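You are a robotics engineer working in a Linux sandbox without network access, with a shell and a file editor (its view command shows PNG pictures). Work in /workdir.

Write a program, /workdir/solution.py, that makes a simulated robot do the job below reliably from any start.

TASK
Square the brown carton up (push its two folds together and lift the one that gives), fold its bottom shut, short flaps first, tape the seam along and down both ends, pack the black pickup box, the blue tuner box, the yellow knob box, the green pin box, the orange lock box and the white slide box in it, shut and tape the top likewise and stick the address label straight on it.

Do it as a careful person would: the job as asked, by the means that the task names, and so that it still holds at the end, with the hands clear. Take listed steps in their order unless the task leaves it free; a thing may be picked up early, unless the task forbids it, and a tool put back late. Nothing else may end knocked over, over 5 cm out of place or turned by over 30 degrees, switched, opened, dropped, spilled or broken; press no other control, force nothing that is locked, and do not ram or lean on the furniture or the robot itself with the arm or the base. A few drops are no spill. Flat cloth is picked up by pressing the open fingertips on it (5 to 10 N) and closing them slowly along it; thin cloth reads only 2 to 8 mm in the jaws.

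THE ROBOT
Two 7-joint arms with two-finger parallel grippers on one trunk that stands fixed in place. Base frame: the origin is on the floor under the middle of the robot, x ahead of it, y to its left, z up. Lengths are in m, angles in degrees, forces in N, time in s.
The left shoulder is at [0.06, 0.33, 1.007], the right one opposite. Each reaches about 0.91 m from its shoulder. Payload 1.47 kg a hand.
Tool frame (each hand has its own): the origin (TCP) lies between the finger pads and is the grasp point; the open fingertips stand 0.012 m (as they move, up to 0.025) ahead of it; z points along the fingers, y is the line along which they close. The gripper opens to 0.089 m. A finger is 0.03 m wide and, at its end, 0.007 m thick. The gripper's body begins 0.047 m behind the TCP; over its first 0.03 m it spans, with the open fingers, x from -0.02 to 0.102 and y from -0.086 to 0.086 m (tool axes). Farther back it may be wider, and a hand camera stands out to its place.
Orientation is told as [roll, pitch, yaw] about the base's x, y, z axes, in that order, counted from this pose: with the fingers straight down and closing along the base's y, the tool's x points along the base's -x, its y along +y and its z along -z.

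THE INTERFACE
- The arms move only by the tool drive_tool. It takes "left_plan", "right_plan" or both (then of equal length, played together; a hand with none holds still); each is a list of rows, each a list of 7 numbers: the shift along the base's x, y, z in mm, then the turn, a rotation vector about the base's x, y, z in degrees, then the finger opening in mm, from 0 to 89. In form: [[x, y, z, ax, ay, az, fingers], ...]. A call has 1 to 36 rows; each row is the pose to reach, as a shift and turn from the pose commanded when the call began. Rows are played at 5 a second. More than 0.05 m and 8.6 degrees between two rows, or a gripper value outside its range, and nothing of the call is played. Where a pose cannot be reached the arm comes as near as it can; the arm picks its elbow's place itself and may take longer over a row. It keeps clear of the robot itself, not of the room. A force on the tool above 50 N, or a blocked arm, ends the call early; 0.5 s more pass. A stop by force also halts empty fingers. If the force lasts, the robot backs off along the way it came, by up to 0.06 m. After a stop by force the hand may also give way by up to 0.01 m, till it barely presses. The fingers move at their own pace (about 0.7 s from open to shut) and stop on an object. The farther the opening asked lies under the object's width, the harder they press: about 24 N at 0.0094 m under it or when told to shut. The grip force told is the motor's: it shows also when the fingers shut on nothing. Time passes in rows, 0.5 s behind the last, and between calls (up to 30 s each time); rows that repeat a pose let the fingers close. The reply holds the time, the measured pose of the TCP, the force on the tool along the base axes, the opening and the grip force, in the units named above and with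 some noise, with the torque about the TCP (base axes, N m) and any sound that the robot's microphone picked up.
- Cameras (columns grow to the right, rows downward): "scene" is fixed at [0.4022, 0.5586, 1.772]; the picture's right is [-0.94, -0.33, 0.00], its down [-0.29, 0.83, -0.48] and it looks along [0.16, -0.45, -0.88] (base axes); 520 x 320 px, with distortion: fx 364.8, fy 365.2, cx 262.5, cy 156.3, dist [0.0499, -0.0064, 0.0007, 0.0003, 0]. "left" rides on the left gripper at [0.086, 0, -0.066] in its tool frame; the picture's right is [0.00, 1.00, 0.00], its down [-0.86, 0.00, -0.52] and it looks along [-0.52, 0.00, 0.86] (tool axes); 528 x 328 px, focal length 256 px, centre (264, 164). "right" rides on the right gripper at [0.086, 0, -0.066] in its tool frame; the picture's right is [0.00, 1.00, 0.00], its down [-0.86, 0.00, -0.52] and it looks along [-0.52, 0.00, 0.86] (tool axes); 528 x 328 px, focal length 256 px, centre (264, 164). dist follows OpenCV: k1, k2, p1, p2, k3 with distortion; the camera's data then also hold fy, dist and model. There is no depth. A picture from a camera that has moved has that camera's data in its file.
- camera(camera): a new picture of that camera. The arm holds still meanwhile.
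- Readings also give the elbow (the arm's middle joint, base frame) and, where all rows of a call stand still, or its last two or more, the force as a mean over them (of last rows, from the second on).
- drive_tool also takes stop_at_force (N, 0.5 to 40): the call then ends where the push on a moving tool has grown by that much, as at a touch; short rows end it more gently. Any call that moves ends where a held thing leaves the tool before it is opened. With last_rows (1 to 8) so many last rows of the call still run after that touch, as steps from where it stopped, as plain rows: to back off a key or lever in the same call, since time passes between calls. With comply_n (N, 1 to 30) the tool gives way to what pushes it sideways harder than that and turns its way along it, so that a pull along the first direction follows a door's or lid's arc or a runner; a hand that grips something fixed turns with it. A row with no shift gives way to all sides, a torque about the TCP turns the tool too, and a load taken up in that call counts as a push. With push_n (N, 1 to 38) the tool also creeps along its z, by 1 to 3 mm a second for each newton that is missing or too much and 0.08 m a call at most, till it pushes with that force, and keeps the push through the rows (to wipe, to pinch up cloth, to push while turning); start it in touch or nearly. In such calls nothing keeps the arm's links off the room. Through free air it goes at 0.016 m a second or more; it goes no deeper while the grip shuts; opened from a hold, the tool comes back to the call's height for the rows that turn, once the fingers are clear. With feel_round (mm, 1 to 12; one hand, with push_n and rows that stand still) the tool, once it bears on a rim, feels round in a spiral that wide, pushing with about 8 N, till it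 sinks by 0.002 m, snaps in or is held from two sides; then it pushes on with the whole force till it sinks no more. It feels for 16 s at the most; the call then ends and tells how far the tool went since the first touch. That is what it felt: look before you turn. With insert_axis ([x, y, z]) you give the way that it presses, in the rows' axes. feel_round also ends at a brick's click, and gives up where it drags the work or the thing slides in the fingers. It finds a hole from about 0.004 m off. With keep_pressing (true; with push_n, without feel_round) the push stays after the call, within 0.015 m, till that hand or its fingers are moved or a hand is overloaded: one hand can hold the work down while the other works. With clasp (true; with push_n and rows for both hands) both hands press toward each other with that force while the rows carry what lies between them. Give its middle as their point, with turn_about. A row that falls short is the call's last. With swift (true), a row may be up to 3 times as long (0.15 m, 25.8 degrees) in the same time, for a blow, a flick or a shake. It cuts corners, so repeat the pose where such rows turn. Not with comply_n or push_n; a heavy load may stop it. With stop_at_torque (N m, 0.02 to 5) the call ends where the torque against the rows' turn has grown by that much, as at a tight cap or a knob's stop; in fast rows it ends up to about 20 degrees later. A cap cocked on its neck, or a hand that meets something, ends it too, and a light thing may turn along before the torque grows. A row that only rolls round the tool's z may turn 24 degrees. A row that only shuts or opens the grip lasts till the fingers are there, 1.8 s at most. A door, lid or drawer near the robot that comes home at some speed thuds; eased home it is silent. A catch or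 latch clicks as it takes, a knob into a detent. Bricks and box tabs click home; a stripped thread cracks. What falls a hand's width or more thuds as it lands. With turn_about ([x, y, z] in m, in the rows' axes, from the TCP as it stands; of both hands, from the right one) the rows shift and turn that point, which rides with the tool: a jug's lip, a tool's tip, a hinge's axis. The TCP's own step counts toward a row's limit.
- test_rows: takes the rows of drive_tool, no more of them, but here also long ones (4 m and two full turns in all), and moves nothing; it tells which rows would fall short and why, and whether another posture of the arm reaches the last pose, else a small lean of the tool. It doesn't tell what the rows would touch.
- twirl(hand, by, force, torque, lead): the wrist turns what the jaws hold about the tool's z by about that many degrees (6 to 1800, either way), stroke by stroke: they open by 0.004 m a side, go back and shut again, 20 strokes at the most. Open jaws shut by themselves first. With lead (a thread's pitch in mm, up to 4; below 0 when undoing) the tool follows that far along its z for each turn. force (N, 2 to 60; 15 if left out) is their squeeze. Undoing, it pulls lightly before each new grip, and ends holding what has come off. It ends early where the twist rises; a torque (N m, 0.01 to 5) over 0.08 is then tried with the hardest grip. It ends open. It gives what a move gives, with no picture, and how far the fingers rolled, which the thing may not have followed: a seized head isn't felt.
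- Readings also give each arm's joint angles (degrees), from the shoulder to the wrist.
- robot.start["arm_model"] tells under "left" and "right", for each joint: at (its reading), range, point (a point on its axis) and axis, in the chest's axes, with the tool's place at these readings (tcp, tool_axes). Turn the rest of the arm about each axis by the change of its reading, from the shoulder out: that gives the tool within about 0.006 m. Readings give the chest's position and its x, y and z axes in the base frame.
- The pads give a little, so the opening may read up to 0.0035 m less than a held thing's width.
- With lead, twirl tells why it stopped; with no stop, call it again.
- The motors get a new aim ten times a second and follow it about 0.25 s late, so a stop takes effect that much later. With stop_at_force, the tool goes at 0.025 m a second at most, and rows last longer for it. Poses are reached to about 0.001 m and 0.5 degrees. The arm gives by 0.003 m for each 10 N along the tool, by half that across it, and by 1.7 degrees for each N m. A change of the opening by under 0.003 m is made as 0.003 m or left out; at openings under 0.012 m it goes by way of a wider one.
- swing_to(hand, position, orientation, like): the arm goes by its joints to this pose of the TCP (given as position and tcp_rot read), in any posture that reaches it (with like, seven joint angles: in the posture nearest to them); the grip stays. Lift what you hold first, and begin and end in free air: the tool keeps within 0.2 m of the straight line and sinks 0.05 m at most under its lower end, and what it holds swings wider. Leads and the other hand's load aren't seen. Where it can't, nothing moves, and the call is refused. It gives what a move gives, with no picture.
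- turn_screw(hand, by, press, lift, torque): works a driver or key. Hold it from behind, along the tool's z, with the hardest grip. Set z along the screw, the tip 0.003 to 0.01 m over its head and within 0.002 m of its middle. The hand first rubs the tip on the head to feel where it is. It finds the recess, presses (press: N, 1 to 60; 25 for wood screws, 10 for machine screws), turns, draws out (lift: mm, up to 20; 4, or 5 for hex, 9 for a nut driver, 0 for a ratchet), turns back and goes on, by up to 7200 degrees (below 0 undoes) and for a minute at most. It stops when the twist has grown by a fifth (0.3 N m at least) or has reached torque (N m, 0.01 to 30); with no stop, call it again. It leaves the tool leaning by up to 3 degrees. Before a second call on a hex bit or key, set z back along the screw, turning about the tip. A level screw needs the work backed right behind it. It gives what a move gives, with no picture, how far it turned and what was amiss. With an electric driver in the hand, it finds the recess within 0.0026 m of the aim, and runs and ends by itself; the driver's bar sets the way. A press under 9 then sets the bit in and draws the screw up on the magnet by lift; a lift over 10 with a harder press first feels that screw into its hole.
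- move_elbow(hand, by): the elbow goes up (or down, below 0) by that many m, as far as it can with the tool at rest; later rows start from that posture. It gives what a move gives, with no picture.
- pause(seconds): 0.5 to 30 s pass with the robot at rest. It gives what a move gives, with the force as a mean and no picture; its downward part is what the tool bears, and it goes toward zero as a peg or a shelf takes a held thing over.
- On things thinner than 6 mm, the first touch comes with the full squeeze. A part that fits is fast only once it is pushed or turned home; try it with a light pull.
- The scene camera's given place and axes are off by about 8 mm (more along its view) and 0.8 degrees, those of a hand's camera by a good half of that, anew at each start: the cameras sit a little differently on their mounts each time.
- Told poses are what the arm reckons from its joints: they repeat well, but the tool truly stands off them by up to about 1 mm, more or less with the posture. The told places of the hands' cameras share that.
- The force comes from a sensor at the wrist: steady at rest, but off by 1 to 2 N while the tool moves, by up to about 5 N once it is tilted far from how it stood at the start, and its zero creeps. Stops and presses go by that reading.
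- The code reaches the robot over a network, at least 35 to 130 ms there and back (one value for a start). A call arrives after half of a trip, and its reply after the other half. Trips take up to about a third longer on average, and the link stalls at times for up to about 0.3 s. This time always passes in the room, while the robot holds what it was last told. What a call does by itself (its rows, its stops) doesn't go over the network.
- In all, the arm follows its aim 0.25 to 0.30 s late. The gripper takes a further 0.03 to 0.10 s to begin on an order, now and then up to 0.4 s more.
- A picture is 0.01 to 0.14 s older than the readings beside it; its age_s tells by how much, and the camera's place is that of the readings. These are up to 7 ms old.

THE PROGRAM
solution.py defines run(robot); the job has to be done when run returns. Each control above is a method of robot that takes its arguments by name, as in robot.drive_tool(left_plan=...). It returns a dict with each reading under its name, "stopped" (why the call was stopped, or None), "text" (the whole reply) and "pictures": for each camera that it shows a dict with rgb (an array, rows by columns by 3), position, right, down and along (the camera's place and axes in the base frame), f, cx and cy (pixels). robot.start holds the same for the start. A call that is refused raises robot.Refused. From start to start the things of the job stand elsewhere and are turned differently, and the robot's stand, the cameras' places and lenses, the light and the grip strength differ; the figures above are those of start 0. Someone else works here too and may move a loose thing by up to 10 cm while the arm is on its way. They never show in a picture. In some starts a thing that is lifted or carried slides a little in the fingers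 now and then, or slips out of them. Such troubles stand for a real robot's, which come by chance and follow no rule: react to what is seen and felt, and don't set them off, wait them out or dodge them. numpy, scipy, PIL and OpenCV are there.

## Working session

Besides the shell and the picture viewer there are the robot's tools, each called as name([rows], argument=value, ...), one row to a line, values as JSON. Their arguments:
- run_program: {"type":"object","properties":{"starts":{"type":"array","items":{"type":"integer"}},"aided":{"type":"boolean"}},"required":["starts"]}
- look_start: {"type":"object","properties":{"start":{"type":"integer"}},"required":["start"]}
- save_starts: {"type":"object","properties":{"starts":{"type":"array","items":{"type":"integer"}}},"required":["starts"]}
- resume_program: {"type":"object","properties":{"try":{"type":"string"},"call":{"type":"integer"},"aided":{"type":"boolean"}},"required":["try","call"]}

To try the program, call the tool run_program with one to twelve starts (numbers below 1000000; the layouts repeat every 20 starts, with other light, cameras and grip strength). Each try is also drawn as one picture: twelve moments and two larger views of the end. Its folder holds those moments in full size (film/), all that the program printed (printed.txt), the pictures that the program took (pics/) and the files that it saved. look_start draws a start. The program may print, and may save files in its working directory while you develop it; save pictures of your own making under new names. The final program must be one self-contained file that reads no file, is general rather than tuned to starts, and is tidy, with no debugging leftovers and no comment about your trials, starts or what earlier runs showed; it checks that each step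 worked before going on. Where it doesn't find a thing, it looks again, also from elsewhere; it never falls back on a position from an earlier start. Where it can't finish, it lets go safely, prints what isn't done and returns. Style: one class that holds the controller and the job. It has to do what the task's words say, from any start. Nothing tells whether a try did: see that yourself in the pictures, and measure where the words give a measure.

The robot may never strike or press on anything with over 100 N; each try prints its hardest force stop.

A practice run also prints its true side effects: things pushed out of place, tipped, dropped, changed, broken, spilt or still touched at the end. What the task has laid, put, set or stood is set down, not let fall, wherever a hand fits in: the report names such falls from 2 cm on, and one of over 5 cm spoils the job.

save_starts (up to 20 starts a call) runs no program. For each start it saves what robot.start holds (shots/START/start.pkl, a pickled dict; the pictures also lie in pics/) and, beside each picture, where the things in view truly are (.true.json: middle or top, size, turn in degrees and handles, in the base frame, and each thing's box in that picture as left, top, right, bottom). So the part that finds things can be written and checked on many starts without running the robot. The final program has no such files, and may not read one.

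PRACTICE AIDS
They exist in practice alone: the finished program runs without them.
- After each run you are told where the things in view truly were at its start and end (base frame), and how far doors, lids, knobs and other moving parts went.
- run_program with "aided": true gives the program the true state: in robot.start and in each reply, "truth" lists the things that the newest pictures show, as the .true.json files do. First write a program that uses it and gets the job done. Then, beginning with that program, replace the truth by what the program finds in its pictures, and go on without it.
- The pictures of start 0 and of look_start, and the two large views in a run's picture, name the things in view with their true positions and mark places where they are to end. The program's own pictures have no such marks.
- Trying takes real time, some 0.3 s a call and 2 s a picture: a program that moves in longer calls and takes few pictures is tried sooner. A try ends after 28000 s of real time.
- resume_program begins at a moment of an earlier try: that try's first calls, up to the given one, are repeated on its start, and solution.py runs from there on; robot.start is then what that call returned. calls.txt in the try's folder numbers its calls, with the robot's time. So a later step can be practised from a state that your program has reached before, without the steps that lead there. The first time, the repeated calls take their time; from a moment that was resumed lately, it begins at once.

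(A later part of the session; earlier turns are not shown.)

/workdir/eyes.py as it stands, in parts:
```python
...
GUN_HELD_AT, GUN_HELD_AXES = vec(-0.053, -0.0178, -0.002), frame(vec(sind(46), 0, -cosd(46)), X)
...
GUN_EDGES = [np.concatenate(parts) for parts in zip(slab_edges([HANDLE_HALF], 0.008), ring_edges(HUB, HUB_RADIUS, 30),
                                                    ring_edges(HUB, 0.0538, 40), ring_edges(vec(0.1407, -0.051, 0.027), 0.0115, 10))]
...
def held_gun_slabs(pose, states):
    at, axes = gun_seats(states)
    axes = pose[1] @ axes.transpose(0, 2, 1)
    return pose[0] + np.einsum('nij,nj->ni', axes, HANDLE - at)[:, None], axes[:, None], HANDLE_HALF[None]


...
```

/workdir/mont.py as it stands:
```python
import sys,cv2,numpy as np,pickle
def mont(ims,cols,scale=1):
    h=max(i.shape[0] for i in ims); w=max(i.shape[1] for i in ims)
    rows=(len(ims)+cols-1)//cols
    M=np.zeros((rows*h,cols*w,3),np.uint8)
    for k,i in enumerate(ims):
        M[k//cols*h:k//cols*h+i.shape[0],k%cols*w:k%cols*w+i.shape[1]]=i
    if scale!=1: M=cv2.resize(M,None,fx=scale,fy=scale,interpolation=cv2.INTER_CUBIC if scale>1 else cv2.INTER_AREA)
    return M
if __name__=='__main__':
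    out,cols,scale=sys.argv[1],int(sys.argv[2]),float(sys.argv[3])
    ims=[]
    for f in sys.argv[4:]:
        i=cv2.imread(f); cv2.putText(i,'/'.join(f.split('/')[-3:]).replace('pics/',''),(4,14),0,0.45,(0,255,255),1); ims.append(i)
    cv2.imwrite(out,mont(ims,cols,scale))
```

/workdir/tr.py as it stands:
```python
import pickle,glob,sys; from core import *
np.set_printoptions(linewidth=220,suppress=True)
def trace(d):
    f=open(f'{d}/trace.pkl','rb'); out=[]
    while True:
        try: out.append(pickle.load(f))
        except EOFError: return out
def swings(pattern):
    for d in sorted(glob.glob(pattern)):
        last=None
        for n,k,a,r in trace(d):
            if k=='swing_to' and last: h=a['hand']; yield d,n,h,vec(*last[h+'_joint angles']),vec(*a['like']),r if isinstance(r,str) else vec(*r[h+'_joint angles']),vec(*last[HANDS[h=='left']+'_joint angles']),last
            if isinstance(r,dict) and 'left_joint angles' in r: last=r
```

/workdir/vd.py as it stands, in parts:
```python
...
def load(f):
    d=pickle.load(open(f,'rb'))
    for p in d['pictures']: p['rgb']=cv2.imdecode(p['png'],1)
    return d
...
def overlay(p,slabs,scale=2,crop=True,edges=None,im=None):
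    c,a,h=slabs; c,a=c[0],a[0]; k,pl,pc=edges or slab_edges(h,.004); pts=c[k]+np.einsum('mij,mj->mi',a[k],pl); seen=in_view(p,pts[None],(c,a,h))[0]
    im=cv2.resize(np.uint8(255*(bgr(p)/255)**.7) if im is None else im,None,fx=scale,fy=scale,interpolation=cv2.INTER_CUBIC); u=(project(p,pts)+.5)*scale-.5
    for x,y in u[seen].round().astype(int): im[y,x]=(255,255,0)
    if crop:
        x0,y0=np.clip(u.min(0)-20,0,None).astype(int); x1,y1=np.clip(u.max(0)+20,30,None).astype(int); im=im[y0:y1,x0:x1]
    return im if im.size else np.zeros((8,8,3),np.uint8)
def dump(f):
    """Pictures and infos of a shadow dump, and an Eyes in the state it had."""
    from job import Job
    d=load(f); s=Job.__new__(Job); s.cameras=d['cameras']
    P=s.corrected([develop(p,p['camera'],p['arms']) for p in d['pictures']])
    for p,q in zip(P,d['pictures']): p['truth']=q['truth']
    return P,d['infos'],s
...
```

```bash
cd /workdir && for n in 34 40 47 49 51 53; do echo == $n; grep -a 'seat\|gun\b' runs/090_start$n/log.txt | grep -av 'NONE\|nowhere\|take_gun\|put_gun\|STEP\| d[0-9]* gun ' | cut -c1-125; done
```

```text
== 34
#294 t=444  d19 regun [0.83] err [-1.1  0.3  0. ] 0.2 at [ 0.507 -0.579] -3
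#298 t=451  d20 seat [0.71] [-2.4 -0.2  6.1  0.4] w 22.1 err [-2.6 -0.2  3.6]
#310 t=464  d22 seat [0.44] [-10.9   0.2   7.7   8.8] w 22.1 err [10.2 -0.5  3.7]
Could not tape the bottom from one end: the tape gun has slid in the fingers
#345 t=511  d26 regun [0.8] err [-1.1  1.3  0. ] -0.2 at [ 0.494 -0.578] -3
#349 t=518  d27 seat [0.73] [-2.  -0.5  6.7  0.6] w 22.1 err [-2.2 -0.6  3.1]
#361 t=532  d29 seat [0.44] [-10.6   0.1   7.6  11.7] w 22.1 err [12.3 -0.5  1.5]
Could not tape the bottom from one end: the tape gun has slid in the fingers
#395 t=576  d33 regun [0.82] err [-1.2  0.9  0. ] -0.4 at [ 0.48  -0.576] -3
#399 t=583  d34 seat [0.56] [-1.3 -0.2 10.7  2.7] w 22.1 err [-3.3 -0.9  4.1]
#411 t=597  d36 seat [0.41] [-10.3   0.    8.1  12.8] w 22.1 err [12.4 -1.3  0.1]
Could not tape the bottom from one end: the tape gun has slid in the fingers
#447 t=644  d40 regun [0.82] err [-1.   0.4  0. ] -0.3 at [ 0.467 -0.575] -3
#451 t=650  d41 seat [0.72] [-1.7 -0.3  1.3 -2.5] w 22.1 err [-0.3 -1.1  1.8]
#463 t=664  d43 seat [0.69] [-1.3  0.2  3.9 -1.5] w 22.1 err [-1.8 -0.3  2. ]
#503 t=721  d45 seat [0.51] [ 3.1  0.2 10.8  3.7] w 22.1 err [-6.3 -0.7  1.4]
#933 t=1420  d81 regun [0.82] err [-0.2  0.9  0. ] -0.0 at [ 0.47  -0.575] -4
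#937 t=1426  d82 seat [0.7] [-1.6 -0.5  5.1 -0.6] w 22.1 err [-2.5 -1.3  2.9]
#951 t=1443  d84 seat [0.69] [-2.9  0.3  8.2  0.7] w 22.1 err [-2.2 -0.2  3.9]
#991 t=1500  d86 seat [0.45] [ 1.6  2.5 12.   5.3] w 22.1 err [-6.   1.3  1.2]
== 40
#247 t=372  d16 regun [0.82] err [-0.9  1.   0. ] -0.5 at [ 0.597 -0.414] 11
#251 t=379  d17 seat [0.73] [-0.2 -0.5  3.5 -0.3] w 22.1 err [-0.9 -1.7  1.6]
#264 t=394  d19 seat [0.58] [-3.5  0.7  8.7 -2. ] w 22.1 err [-3.4 -0.2  1.9]
#306 t=452  d21 seat [0.6] [-9.3 -0.5  9.7 -5. ] w 22.1 err [-2.5 -1.2  3.6]
#744 t=1162  d60 regun [0.84] err [-0.5  0.8  0. ] 0.0 at [ 0.597 -0.415] 11
#748 t=1169  d61 seat [0.8] [-0.6 -0.6  4.9  0.3] w 22.1 err [-1.5 -1.6  1.7]
#760 t=1182  d63 seat [0.71] [-0.6  0.5  3.3 -1.5] w 22.1 err [-1.4  0.   1.6]
#800 t=1241  d65 seat [0.73] [-1.3 -0.7  5.2 -0.2] w 22.1 err [-2.1 -1.2  2.9]
== 47
#229 t=364  d15 regun [0.91] err [-0.2  0.1  0. ] -0.3 at [ 0.541 -0.504] 4
#233 t=371  d16 seat [0.58] [-1.3 -0.7  6.2  1.6] w 21.8 err [-1.2 -1.3  1.6]
#243 t=383  d18 seat [0.64] [-1.  -0.1  6.9  1.4] w 21.8 err [-2.8 -0.5  1.3]
#286 t=446  d20 seat [0.73] [-1.5 -1.1  9.6  2.4] w 21.8 err [-3.7 -2.1  2.7]
#671 t=1087  d53 regun [0.92] err [-0.3  0.3  0. ] -0.0 at [ 0.541 -0.506] 4
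#675 t=1094  d54 seat [0.69] [-0.4 -0.2 -0.2 -2. ] w 21.8 err [-0.7 -0.  -1.3]
#686 t=1106  d56 seat [0.62] [-0.2  0.1  3.9 -0.1] w 21.8 err [-2.  -0.2  0.4]
#724 t=1160  d58 seat [0.78] [-1.7 -1.1  6.   1.1] w 21.8 err [-2.2 -2.   1.3]
Could not put the tape gun back: a swing ended early (stopped (right hand): the held thing left the tool; the commanded pose 
== 49
#226 t=357  d14 regun [0.7] err [0.2 1.1 0. ] -0.2 at [ 0.744 -0.481] 13
#230 t=364  d15 seat [0.7] [-1.4 -1.4  7.4  0.6] w 21.9 err [-1.7 -1.5  4.2]
#242 t=377  d17 seat [0.24] [13.9 -0.2  0.3 -8.5] w 21.9 err [-12.6  -0.5  -8.6]
Could not tape the bottom from one end: the tape gun has slid in the fingers
#285 t=433  d21 regun [0.7] err [-0.6  0.9  0. ] -0.4 at [ 0.76  -0.478] 12
#289 t=440  d22 seat [0.74] [-1.8 -1.   6.4 -0.1] w 21.9 err [-2. -1.  4.]
#301 t=453  d24 seat [0.66] [-1.8 -0.4  8.2 -0.2] w 21.9 err [-3.9 -1.   4.3]
#340 t=505  d26 seat [0.55] [ 0.   2.1  0.2 -3. ] w 21.9 err [-0.8  1.2 -0. ]
#759 t=1190  d68 regun [0.7] err [-0.6  0.6  0. ] -0.1 at [ 0.762 -0.474] 12
#763 t=1196  d69 seat [0.74] [-2.7 -1.2  5.9  1.4] w 21.9 err [-2.  -1.8  4.6]
#776 t=1211  d71 seat [0.62] [-1.7 -0.7  6.   0.3] w 21.9 err [-3.1 -1.   4.8]
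#813 t=1262  d73 seat [0.23] [ 5.3  0.  -8.6  1.3] w 21.9 err [ -2.4  -0.8 -20.2]
#861 t=1325  d76 seat [0.62] [-8.4  1.4  8.2  1.7] w 21.9 err [-4.4  1.   1.8]
== 51
#221 t=349  d14 regun [0.72] err [-0.2  1.1  0. ] 0.1 at [ 0.683 -0.622] -4
#225 t=356  d15 seat [0.75] [-1.8 -0.3  6.3  0.9] w 22.0 err [-1.9 -1.   3.8]
#241 t=375  d17 seat [0.27] [ 14.7  -1.3  -0.6 -13.1] w 22.0 err [-13.5  -2.  -15.1]
Not done: tape the bottom from one end, tape the bottom to the other end, put the tape gun back, lay it on its side, set it u
== 53
#226 t=338  d14 regun [0.89] err [-1.   1.4  0. ] -0.1 at [ 0.56  -0.551] 21
#230 t=345  d15 seat [0.78] [-1.3 -0.9  3.6  1.1] w 22.0 err [-1.  -2.1  1.5]
#243 t=359  d17 seat [0.63] [-0.6  0.2  1.  -1.4] w 22.0 err [-1.8  0.   0.8]
Not done: tape the bottom from one end, tape the bottom to the other end, put the tape gun back, lay it on its side, set it u
```

View /workdir/runs/090_start51/film.png

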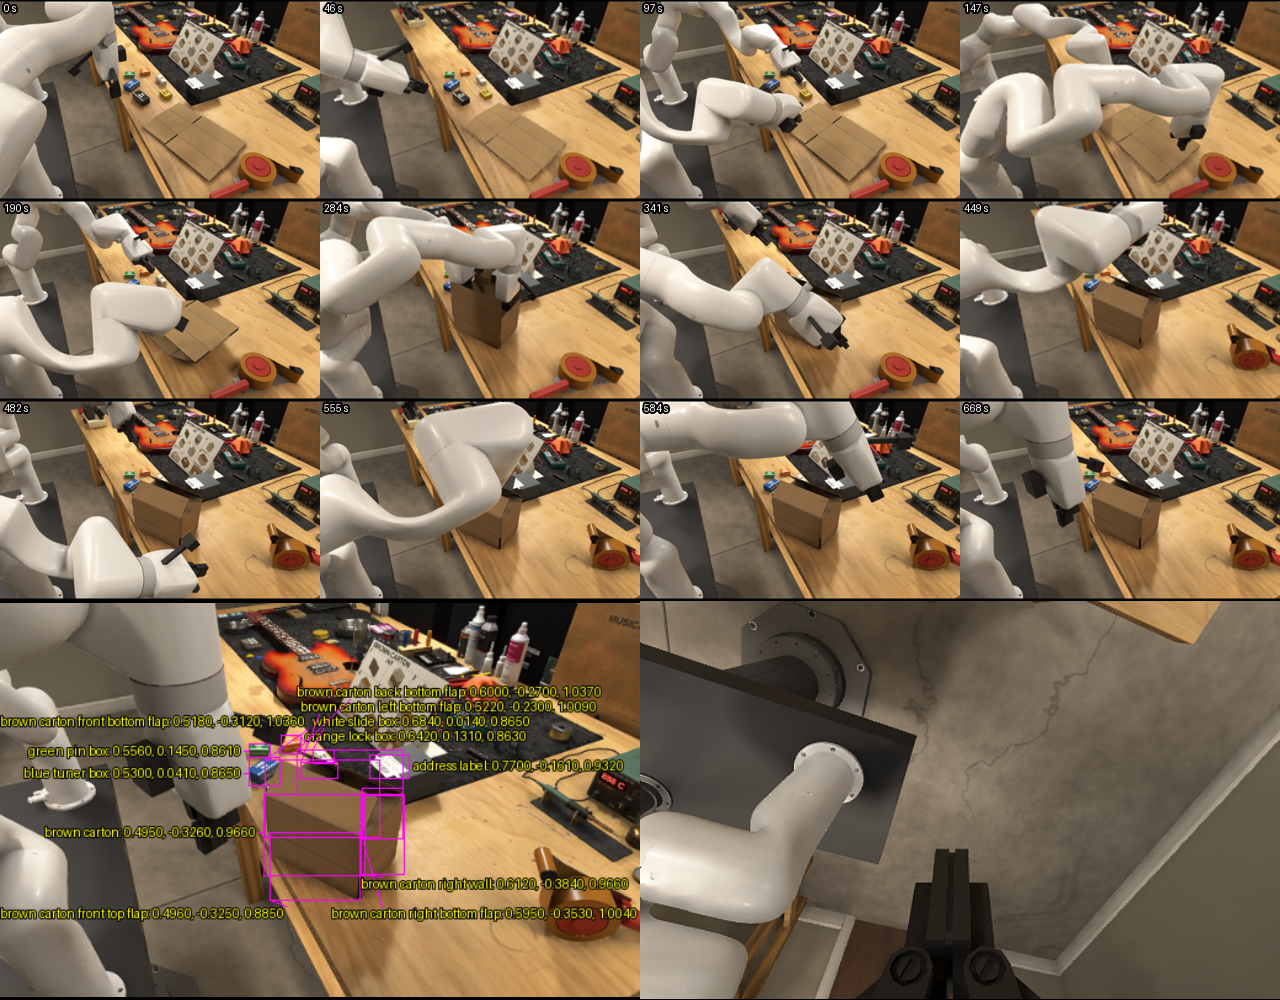

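```bash
cd /workdir && cat > t7.py <<'E'
from tr import *
T=trace(sys.argv[1]); a,b=int(sys.argv[2]),int(sys.argv[3]); k0=T[0][0]
for n,k,A,r in T:
    if a<=n<=b and k!='camera' and not isinstance(r,str):
        hs=[h for h in HANDS if h+'_plan' in A or A.get('hand')==h or h in sys.argv[4:]] or HANDS
        print(n,k[:2],r['clock'],*[f"{h[0]} {np.round(A[h+'_plan'][-1][:3]).astype(int) if h+'_plan' in A else ''} p{np.round(1000*vec(*r[h+'_position'])).astype(int)} r{np.round(r[h+'_tcp_rot']).astype(int)} F{vec(*r[h+'_ft_force'])} w{1000*r[h+'_grip_width']:.1f}/{r[h+'_grip_force']:.0f}" for h in hs],*[l[:60] for l in r['text'].split('\n') if l.startswith(('heard','stopped'))])
E
python t7.py runs/090_start51 222 250 right| sed 's/ l .* r \[/ L r [/; s/ l .* r  p/ L r p/' | cut -c1-190; echo; python t7.py runs/090_start53 236 250 right | sed 's/ l .* r \[/ L r [/; s/ l .* r  p/ L r p/'| cut -c1-190
cat > t11.py <<'E'
from vd import *
from eyes import *
ims=[]
for f in sys.argv[1:]:
    P,I,s=dump(f'runs/090_start{f[:2]}/look{int(f[3:]):03}.pkl'); i=I[-1]
    ims.append(overlay(P[0],held_gun_slabs(i['pose'],np.zeros((1,4))),1,False,GUN_EDGES))
cv2.imwrite('v/a.png',np.vstack([np.hstack(ims[k:k+2]) for k in range(0,len(ims),2)]))
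E
sed -i '1i import sys' t11.py; python t11.py 34:20 34:22 49:17 49:73 51:17 34:86
```

```text
222 dr 351.0 r [  -1    0 -100] p[ 629 -638  880] r[  0  42 176] F[0.3 2.2 0.3] w44.7/0
223 dr 353.1 r [0 0 0] p[ 629 -638  880] r[  0  42 176] F[0.1 1.8 0.3] w22.0/28
224 dr 355.7 r [  0   0 150] p[ 628 -638 1029] r[  0  42 176] F[-0.3  1.6 -3.8] w22.0/28
226 sw 357.2 L r p[ 629 -638 1029] r[  0  42 176] F[-0.3  2.  -3.9] w22.0/28
227 sw 358.5 L r p[ 629 -638 1029] r[  0  42 176] F[-0.1  1.9 -3.6] w22.0/28
228 sw 359.8 L r p[ 629 -638 1029] r[  0  42 176] F[ 0.2  2.  -3.9] w22.0/28
229 sw 361.2 r  p[ 597 -639 1124] r[  0  45 175] F[-0.1  2.2 -4. ] w22.0/27
230 sw 362.4 r  p[ 585 -615 1150] r[  0  42 176] F[ 0.   1.8 -3.4] w22.0/27
231 sw 364.1 r  p[ 615 -573 1134] r[-13  35 154] F[-0.2  1.7 -4.1] w22.0/28
232 sw 365.8 r  p[ 630 -525 1169] r[-21  32 134] F[ 0.   1.4 -3.9] w22.0/28
233 sw 367.2 r  p[ 624 -476 1242] r[-34  27 113] F[-0.4  1.8 -3.9] w22.0/28
234 sw 368.6 r  p[ 597 -448 1320] r[-48  12  96] F[ 0.2  2.2 -4.1] w22.0/28
235 sw 370.2 r  p[ 576 -454 1357] r[-52 -13  84] F[ 0.1  2.4 -3.7] w22.0/28
236 sw 371.7 r  p[ 597 -475 1324] r[-38 -38  67] F[ 0.1  2.6 -3.5] w22.0/28
237 sw 373.4 r  p[ 655 -461 1214] r[  0 -45  30] F[ 0.5  2.7 -3.4] w22.0/28
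238 dr 374.8 L r [0 0 1] p[ 656 -461 1215] r[  1 -45  30] F[ 0.7  2.6 -3.7] w22.0/28
242 pa 377.0 r  p[ 656 -461 1215] r[  1 -45  30] F[ 0.8  2.8 -3.6] w22.0/28
243 dr 379.1 L r p[ 656 -461 1215] r[  1 -45  30] F[ 0.8  2.5 -3.7] w22.0/28
244 sw 380.5 r  p[ 670 -517 1174] r[-28 -37  61] F[0.7 2.8 0.8] w0.0/23 heard: thud stopped (right hand): the held thing left the tool; the comm
245 pa 382.1 r  p[ 670 -518 1173] r[-28 -37  61] F[0.5 2.5 0.5] w0.0/22
246 sw 383.5 L r p[ 670 -518 1173] r[-28 -37  61] F[0.3 2.5 0.5] w0.0/23
247 sw 384.8 L r p[ 670 -518 1173] r[-28 -37  61] F[0.4 2.7 0.3] w0.0/23
248 sw 386.2 L r p[ 670 -518 1173] r[-28 -37  61] F[0.4 2.6 0.3] w0.0/23
249 sw 387.5 r  p[ 592 -473 1232] r[-16 -39  50] F[0.3 2.3 0.3] w0.0/23
250 sw 388.8 r  p[ 515 -414 1253] r[ -6 -32  40] F[0.3 1.9 0.6] w0.0/23

236 sw 353.4 r  p[ 540 -530 1151] r[-45   2 110] F[-0.4 -0.2 -4.3] w22.0/25
237 sw 354.8 r  p[ 548 -499 1179] r[-42 -19  89] F[-0.4 -0.1 -4.6] w22.0/25
238 sw 356.2 r  p[ 558 -463 1200] r[-28 -37  63] F[-0.4  0.  -4.4] w22.0/25
239 sw 357.6 r  p[ 568 -424 1214] r[  0 -45  24] F[-0.3 -0.3 -4.5] w22.0/25
240 dr 358.9 L r [0 0 0] p[ 567 -424 1213] r[  0 -45  24] F[-0.3 -0.2 -4.1] w22.0/24
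244 dr 360.9 L r p[ 567 -424 1213] r[  0 -45  24] F[-0.3 -0.1 -4.3] w22.0/24
245 dr 363.4 L r p[ 567 -424 1213] r[  0 -45  24] F[-0.4  0.  -4.3] w22.0/25
246 dr 364.4 L r p[ 567 -424 1213] r[  0 -45  24] F[-0.3  0.  -4.3] w22.0/25
247 dr 365.4 L r p[ 567 -424 1213] r[  0 -45  24] F[-0.5  0.  -4.5] w22.0/25
248 dr 367.6 r [ -5  18 -61] p[ 563 -409 1165] r[  0 -43  24] F[ 0.  -0.1 -0.2] w0.0/20 heard: thud, thud stopped in row 5 (right hand): the held thing left the tool;
249 pa 369.2 r  p[ 563 -409 1165] r[  0 -43  24] F[-0.1  0.  -0.1] w0.0/19
250 dr 371.2 L r p[ 563 -409 1165] r[  0 -43  24] F[-0.3  0.1 -0.3] w0.0/19
```

View /workdir/v/a.png

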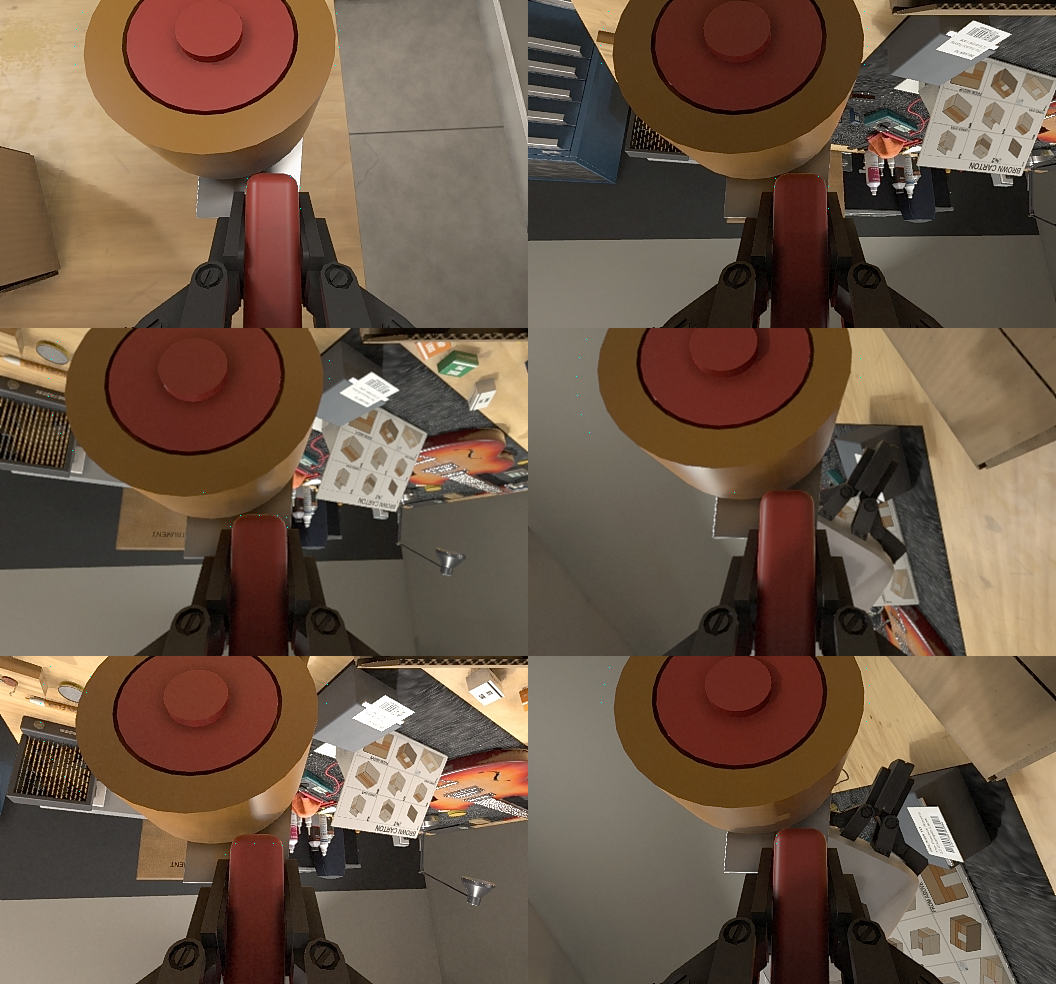

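```bash
cd /workdir && f() { python t7.py runs/090_start$1 $2 $3 right| sed 's/ l .* r \[/ L r [/; s/ l .* r  p/ L r p/' | cut -c1-160; echo; }; f 47 744 768; f 49 808 814; cat > t12.py <<'E'
from tr import *
for d in sorted(glob.glob('runs/09*')+glob.glob('runs/089*')):
    held={}; ev=[]; tot=0; last=0
    for n,k,A,r in trace(d):
        if isinstance(r,str) or 'left_grip_width' not in r: continue
        for h in HANDS:
            w,f=1000*r[h+'_grip_width'],r[h+'_grip_force']
            if h+'_plan' in A:
                g=A[h+'_plan'][-1][6]
                if h in held and g>held[h][0]: del held[h]
                elif h not in held and f>10 and w>g+.2: held[h]=[w,r['clock']]
            if h in held:
                if abs(w-held[h][0])>.6 or 'left the tool' in (r['stopped'] or '') and h in r['stopped'] or 'thud' in r['text']:
                    ev.append(f"#{n} {h[0]} {held[h][0]:.1f}->{w:.1f} f{f:.0f} after {r['clock']-held[h][1]:.0f}s"+' stop'*bool(r['stopped'])+' thud'*('thud' in r['text'])); held[h][0]=w
                    if w<.1: del held[h]
    print(d[5:],ev)
E
python t12.py
```

```text
744 dr 1189.9 r [  0   0 -23] p[ 359    7 1038] r[-67 -21  59] F[-5.7  3.8 -3.3] w21.8/28 heard: rip
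745 dr 1191.6 r [  0   0 -23] p[ 360    7 1015] r[-67 -21  59] F[-5.7  3.5 -3.6] w21.8/27 heard: rip, snap, rip
746 dr 1192.8 r [-10  30   0] p[ 351   34 1014] r[-68 -20  59] F[-3.6 -1.7 -4.2] w21.8/28
747 dr 1194.5 L r p[ 351   33 1014] r[-68 -20  59] F[-3.7 -1.4 -4.3] w21.8/28
748 dr 1197.2 r [  0   0 111] p[ 352   34 1125] r[-68 -21  59] F[-3.5 -1.8 -3.9] w21.8/28 heard: snap
749 sw 1199.1 r  p[ 322   -4 1245] r[-68 -21  59] F[-3.6 -1.6 -4. ] w21.8/28
750 sw 1200.6 r  p[ 415 -215 1210] r[-31 -38 -16] F[-0.6 -0.7 -4.5] w21.8/28
751 sw 1202.2 r  p[ 385 -391 1191] r[  0 -24 -94] F[ 1.7  0.2 -4.2] w21.8/28
752 sw 1203.7 r  p[ 300 -500 1199] r[   0   -1 -160] F[ 0.7  0.  -4.2] w21.8/28
753 sw 1205.9 r  p[ 400 -462 1160] r[   0   24 -159] F[-1.4 -1.2 -3.5] w21.8/28
754 sw 1207.4 r  p[ 444 -508 1122] r[   0   44 -176] F[-2.8 -1.7 -3.4] w21.8/27
755 sw 1208.7 r  p[ 486 -526 1032] r[  -1   46 -176] F[-2.4 -2.3 -1.7] w0.0/22 heard: thud stopped (right hand): the held thing left the tool; the comm
756 pa 1210.3 r  p[ 486 -526 1034] r[  -1   46 -176] F[-3.1 -1.7  0.8] w0.0/23
757 dr 1212.4 L r p[ 486 -525 1034] r[  -1   46 -176] F[-3.1 -1.8  0.6] w0.0/23
758 dr 1215.3 r [-21  -2  91] p[ 464 -528 1124] r[  -1   46 -176] F[-3.2 -1.6  0.8] w0.0/23
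759 sw 1216.8 L r p[ 464 -528 1124] r[  -1   46 -176] F[-3.  -1.7  0.8] w0.0/22
760 sw 1218.4 L r p[ 464 -528 1124] r[  -1   46 -176] F[-3.1 -1.5  0.6] w0.0/23
761 sw 1219.8 L r p[ 464 -527 1124] r[  -1   46 -176] F[-2.9 -1.8  0.7] w0.0/22
762 sw 1221.2 r  p[ 465 -448 1142] r[  16   39 -125] F[-3.5 -1.5  0.8] w0.0/23
763 sw 1222.6 r  p[ 436 -391 1156] r[ 24  29 -82] F[-3.1 -1.8  0.4] w0.0/23
764 sw 1224.0 r  p[ 391 -357 1168] r[ 27  21 -43] F[-2.1 -0.3  0.3] w0.0/22
765 dr 1225.5 L r [-1  0  0] p[ 390 -358 1168] r[ 26  21 -43] F[-1.9 -0.2  0.4] w0.0/23

808 sw 1259.6 r  p[ 482 -170 1232] r[-71 -17  74] F[-0.5  0.6 -6. ] w21.9/28
809 sw 1260.8 r  p[ 528 -154 1112] r[-71 -17  74] F[-0.2  0.6 -5.9] w21.9/27
810 dr 1262.2 L r [0 0 0] p[ 527 -155 1112] r[-72 -17  74] F[-0.2  0.5 -5.4] w21.9/28
814 dr 1264.5 L r [ 16   2 -30] p[ 543 -152 1082] r[-72 -18  75] F[-0.2  0.5 -5.8] w21.9/28

089_start21 []
089_start24 []
089_start26 []
089_start28 ['#246 r 21.9->22.5 f29 after 28s', '#248 r 22.5->21.9 f28 after 32s']
089_start31 []
089_start33 []
090_start34 ['#1004 r 22.1->22.7 f26 after 98s', '#1007 r 22.7->28.2 f26 after 102s', '#1012 r 28.2->22.4 f26 after 107s']
090_start40 ['#175 l 3.6->4.3 f18 after 26s', '#176 l 4.3->3.6 f18 after 28s']
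090_start41 []
090_start44 []
090_start47 ['#755 r 21.8->0.0 f22 after 118s stop thud']
090_start49 ['#147 l 3.5->4.1 f25 after 21s', '#149 l 4.1->3.5 f25 after 30s', '#826 r 21.9->24.3 f28 after 90s', '#838 r 24.3->21.9 f28 after 104s']
090_start51 ['#146 l 3.5->4.1 f25 after 25s', '#147 l 4.1->3.5 f25 after 28s', '#244 r 22.0->0.0 f23 after 27s stop thud']
090_start53 ['#248 r 22.0->0.0 f20 after 26s stop thud']
```

```bash
cd /workdir && cat > t13.py <<'E'
from vd import *
from eyes import *
np.set_printoptions(linewidth=200,suppress=True)
import sys
for run in sorted(glob.glob(sys.argv[1])):
    out=[]
    for f in sorted(glob.glob(run+'/look*.pkl')):
        d=pickle.load(open(f,'rb')); i=d['infos'][-1]
        if i['kind']=='seat' and i['true']:
            p,R,_=i['pose']; c=R.T@(vec(*i['true']['centre'])-p); nom=-GUN_HELD_AXES.T@GUN_HELD_AT
            out.append(f"{int(f[-7:-4])}:{(1000*GUN_HELD_AXES@(c-nom)).round().astype(int)}t{i['true'].get('tilt')}")
    print(run[-2:],*out)
E
python t13.py 'runs/089*'; python t13.py 'runs/090*'; python - <<'E'
import pickle
print(pickle.load(open('/workdir/runs/090_start49/look017.pkl','rb'))['infos'][-1]['true'])
E
```

```text
21 15:[ 1 -1 -1]t4 17:[ 1  0 -2]t90 19:[ 0  0 -1]t91
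24
26 15:[ 0 -1 -1]t4 17:[ 1  0 -2]t90 19:[ 1 -1  0]t90 22:[ 1 -1  0]t88
28 15:[ 1  0 -2]t4 17:[ 2 -2 -2]t93 19:[ 1 -1 -1]t90
31 15:[ 0 -1 -2]t4 17:[ 0 -2 -1]t92 20:[ 1  0 -1]t91 22:[-1 -1  0]t89
33 15:[ 0 -2 -3]t4 17:[ 0  0 -3]t89 19:[ 1 -1 -3]t90
34 20:[ 2  0 -1]t5 22:[ 1 -1 -3]t90 27:[ 1  0 -2]t4 29:[ 1 -1 -2]t91 34:[ 1 -1 -3]t5 36:[ 1 -1 -3]t93 41:[ 1 -1 -2]t4 43:[ 1  0 -3]t88 45:[ 1 -1 -2]t89 82:[ 1 -1 -2]t4 84:[ 2 -1 -3]t89 86:[ 2 -1 -2]t90
40 17:[ 0 -1 -2]t4 19:[ 4 -1 -7]t92 21:[  8  -1 -11]t92 61:[ 0 -1 -2]t5 63:[ 0 -1 -3]t90 65:[ 1  0 -2]t90
41
44
47 16:[ 1 -1 -3]t5 18:[ 2  0 -3]t92 20:[ 2 -1 -3]t91 54:[ 2  0 -2]t4 56:[ 1  0 -2]t88 58:[ 2 -1 -2]t90
49 15:[ 0  0 -3]t4 17:[ 1  0 -3]t91 22:[ 0  0 -2]t4 24:[ 1 -1 -3]t90 26:[ 1 -1 -3]t90 69:[ 1 -1  0]t4 71:[0 0 0]t91 73:[11 -1 -3]t90 76:[10  0 -2]t91
51 15:[ 0 -1 -2]t4 17:[ 5 -1 -9]t95
53 15:[ 1 -1 -1]t4 17:[1 0 0]t91
{'name': 'red tape gun', 'centre': [0.717, -0.371, 1.16], 'size': [0.307, 0.125, 0.058], 'yaw': 48.0, 'tilt': 91, 'foot_top_z': [1.006, 1.315], 'handles': [[0.705, -0.358, 1.254]]}
```

```bash
cd /workdir; ls; wc -l core.py sight.py eyes.py job.py shadow.py
```

```text
__pycache__
aik.py
base.py
core.py
dev.py
dry.py
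drypack.py
ed.py
exp_square.py
eyes.py
fake.py
full_aided.py
full_shadow.py
geo.py
guns.pkl
job.py
kin.py
label_resume.py
lg.sh
mkres.py
mont.py
old
pics
runs
shadow.py
shots
sight.py
solution.py
start0
steps.py
t1.py
t10.py
t11.py
t12.py
t13.py
t2.py
t3.py
t4.py
t5.py
t6.py
t7.py
t8.py
t9.py
t_box.py
t_cal.py
t_cal2.py
t_carton.py
t_eyes.py
t_flat.py
t_gun.py
t_held.py
tr.py
v
vd.py
   524 core.py
   270 sight.py
   218 eyes.py
   856 job.py
    94 shadow.py
  1962 total
```

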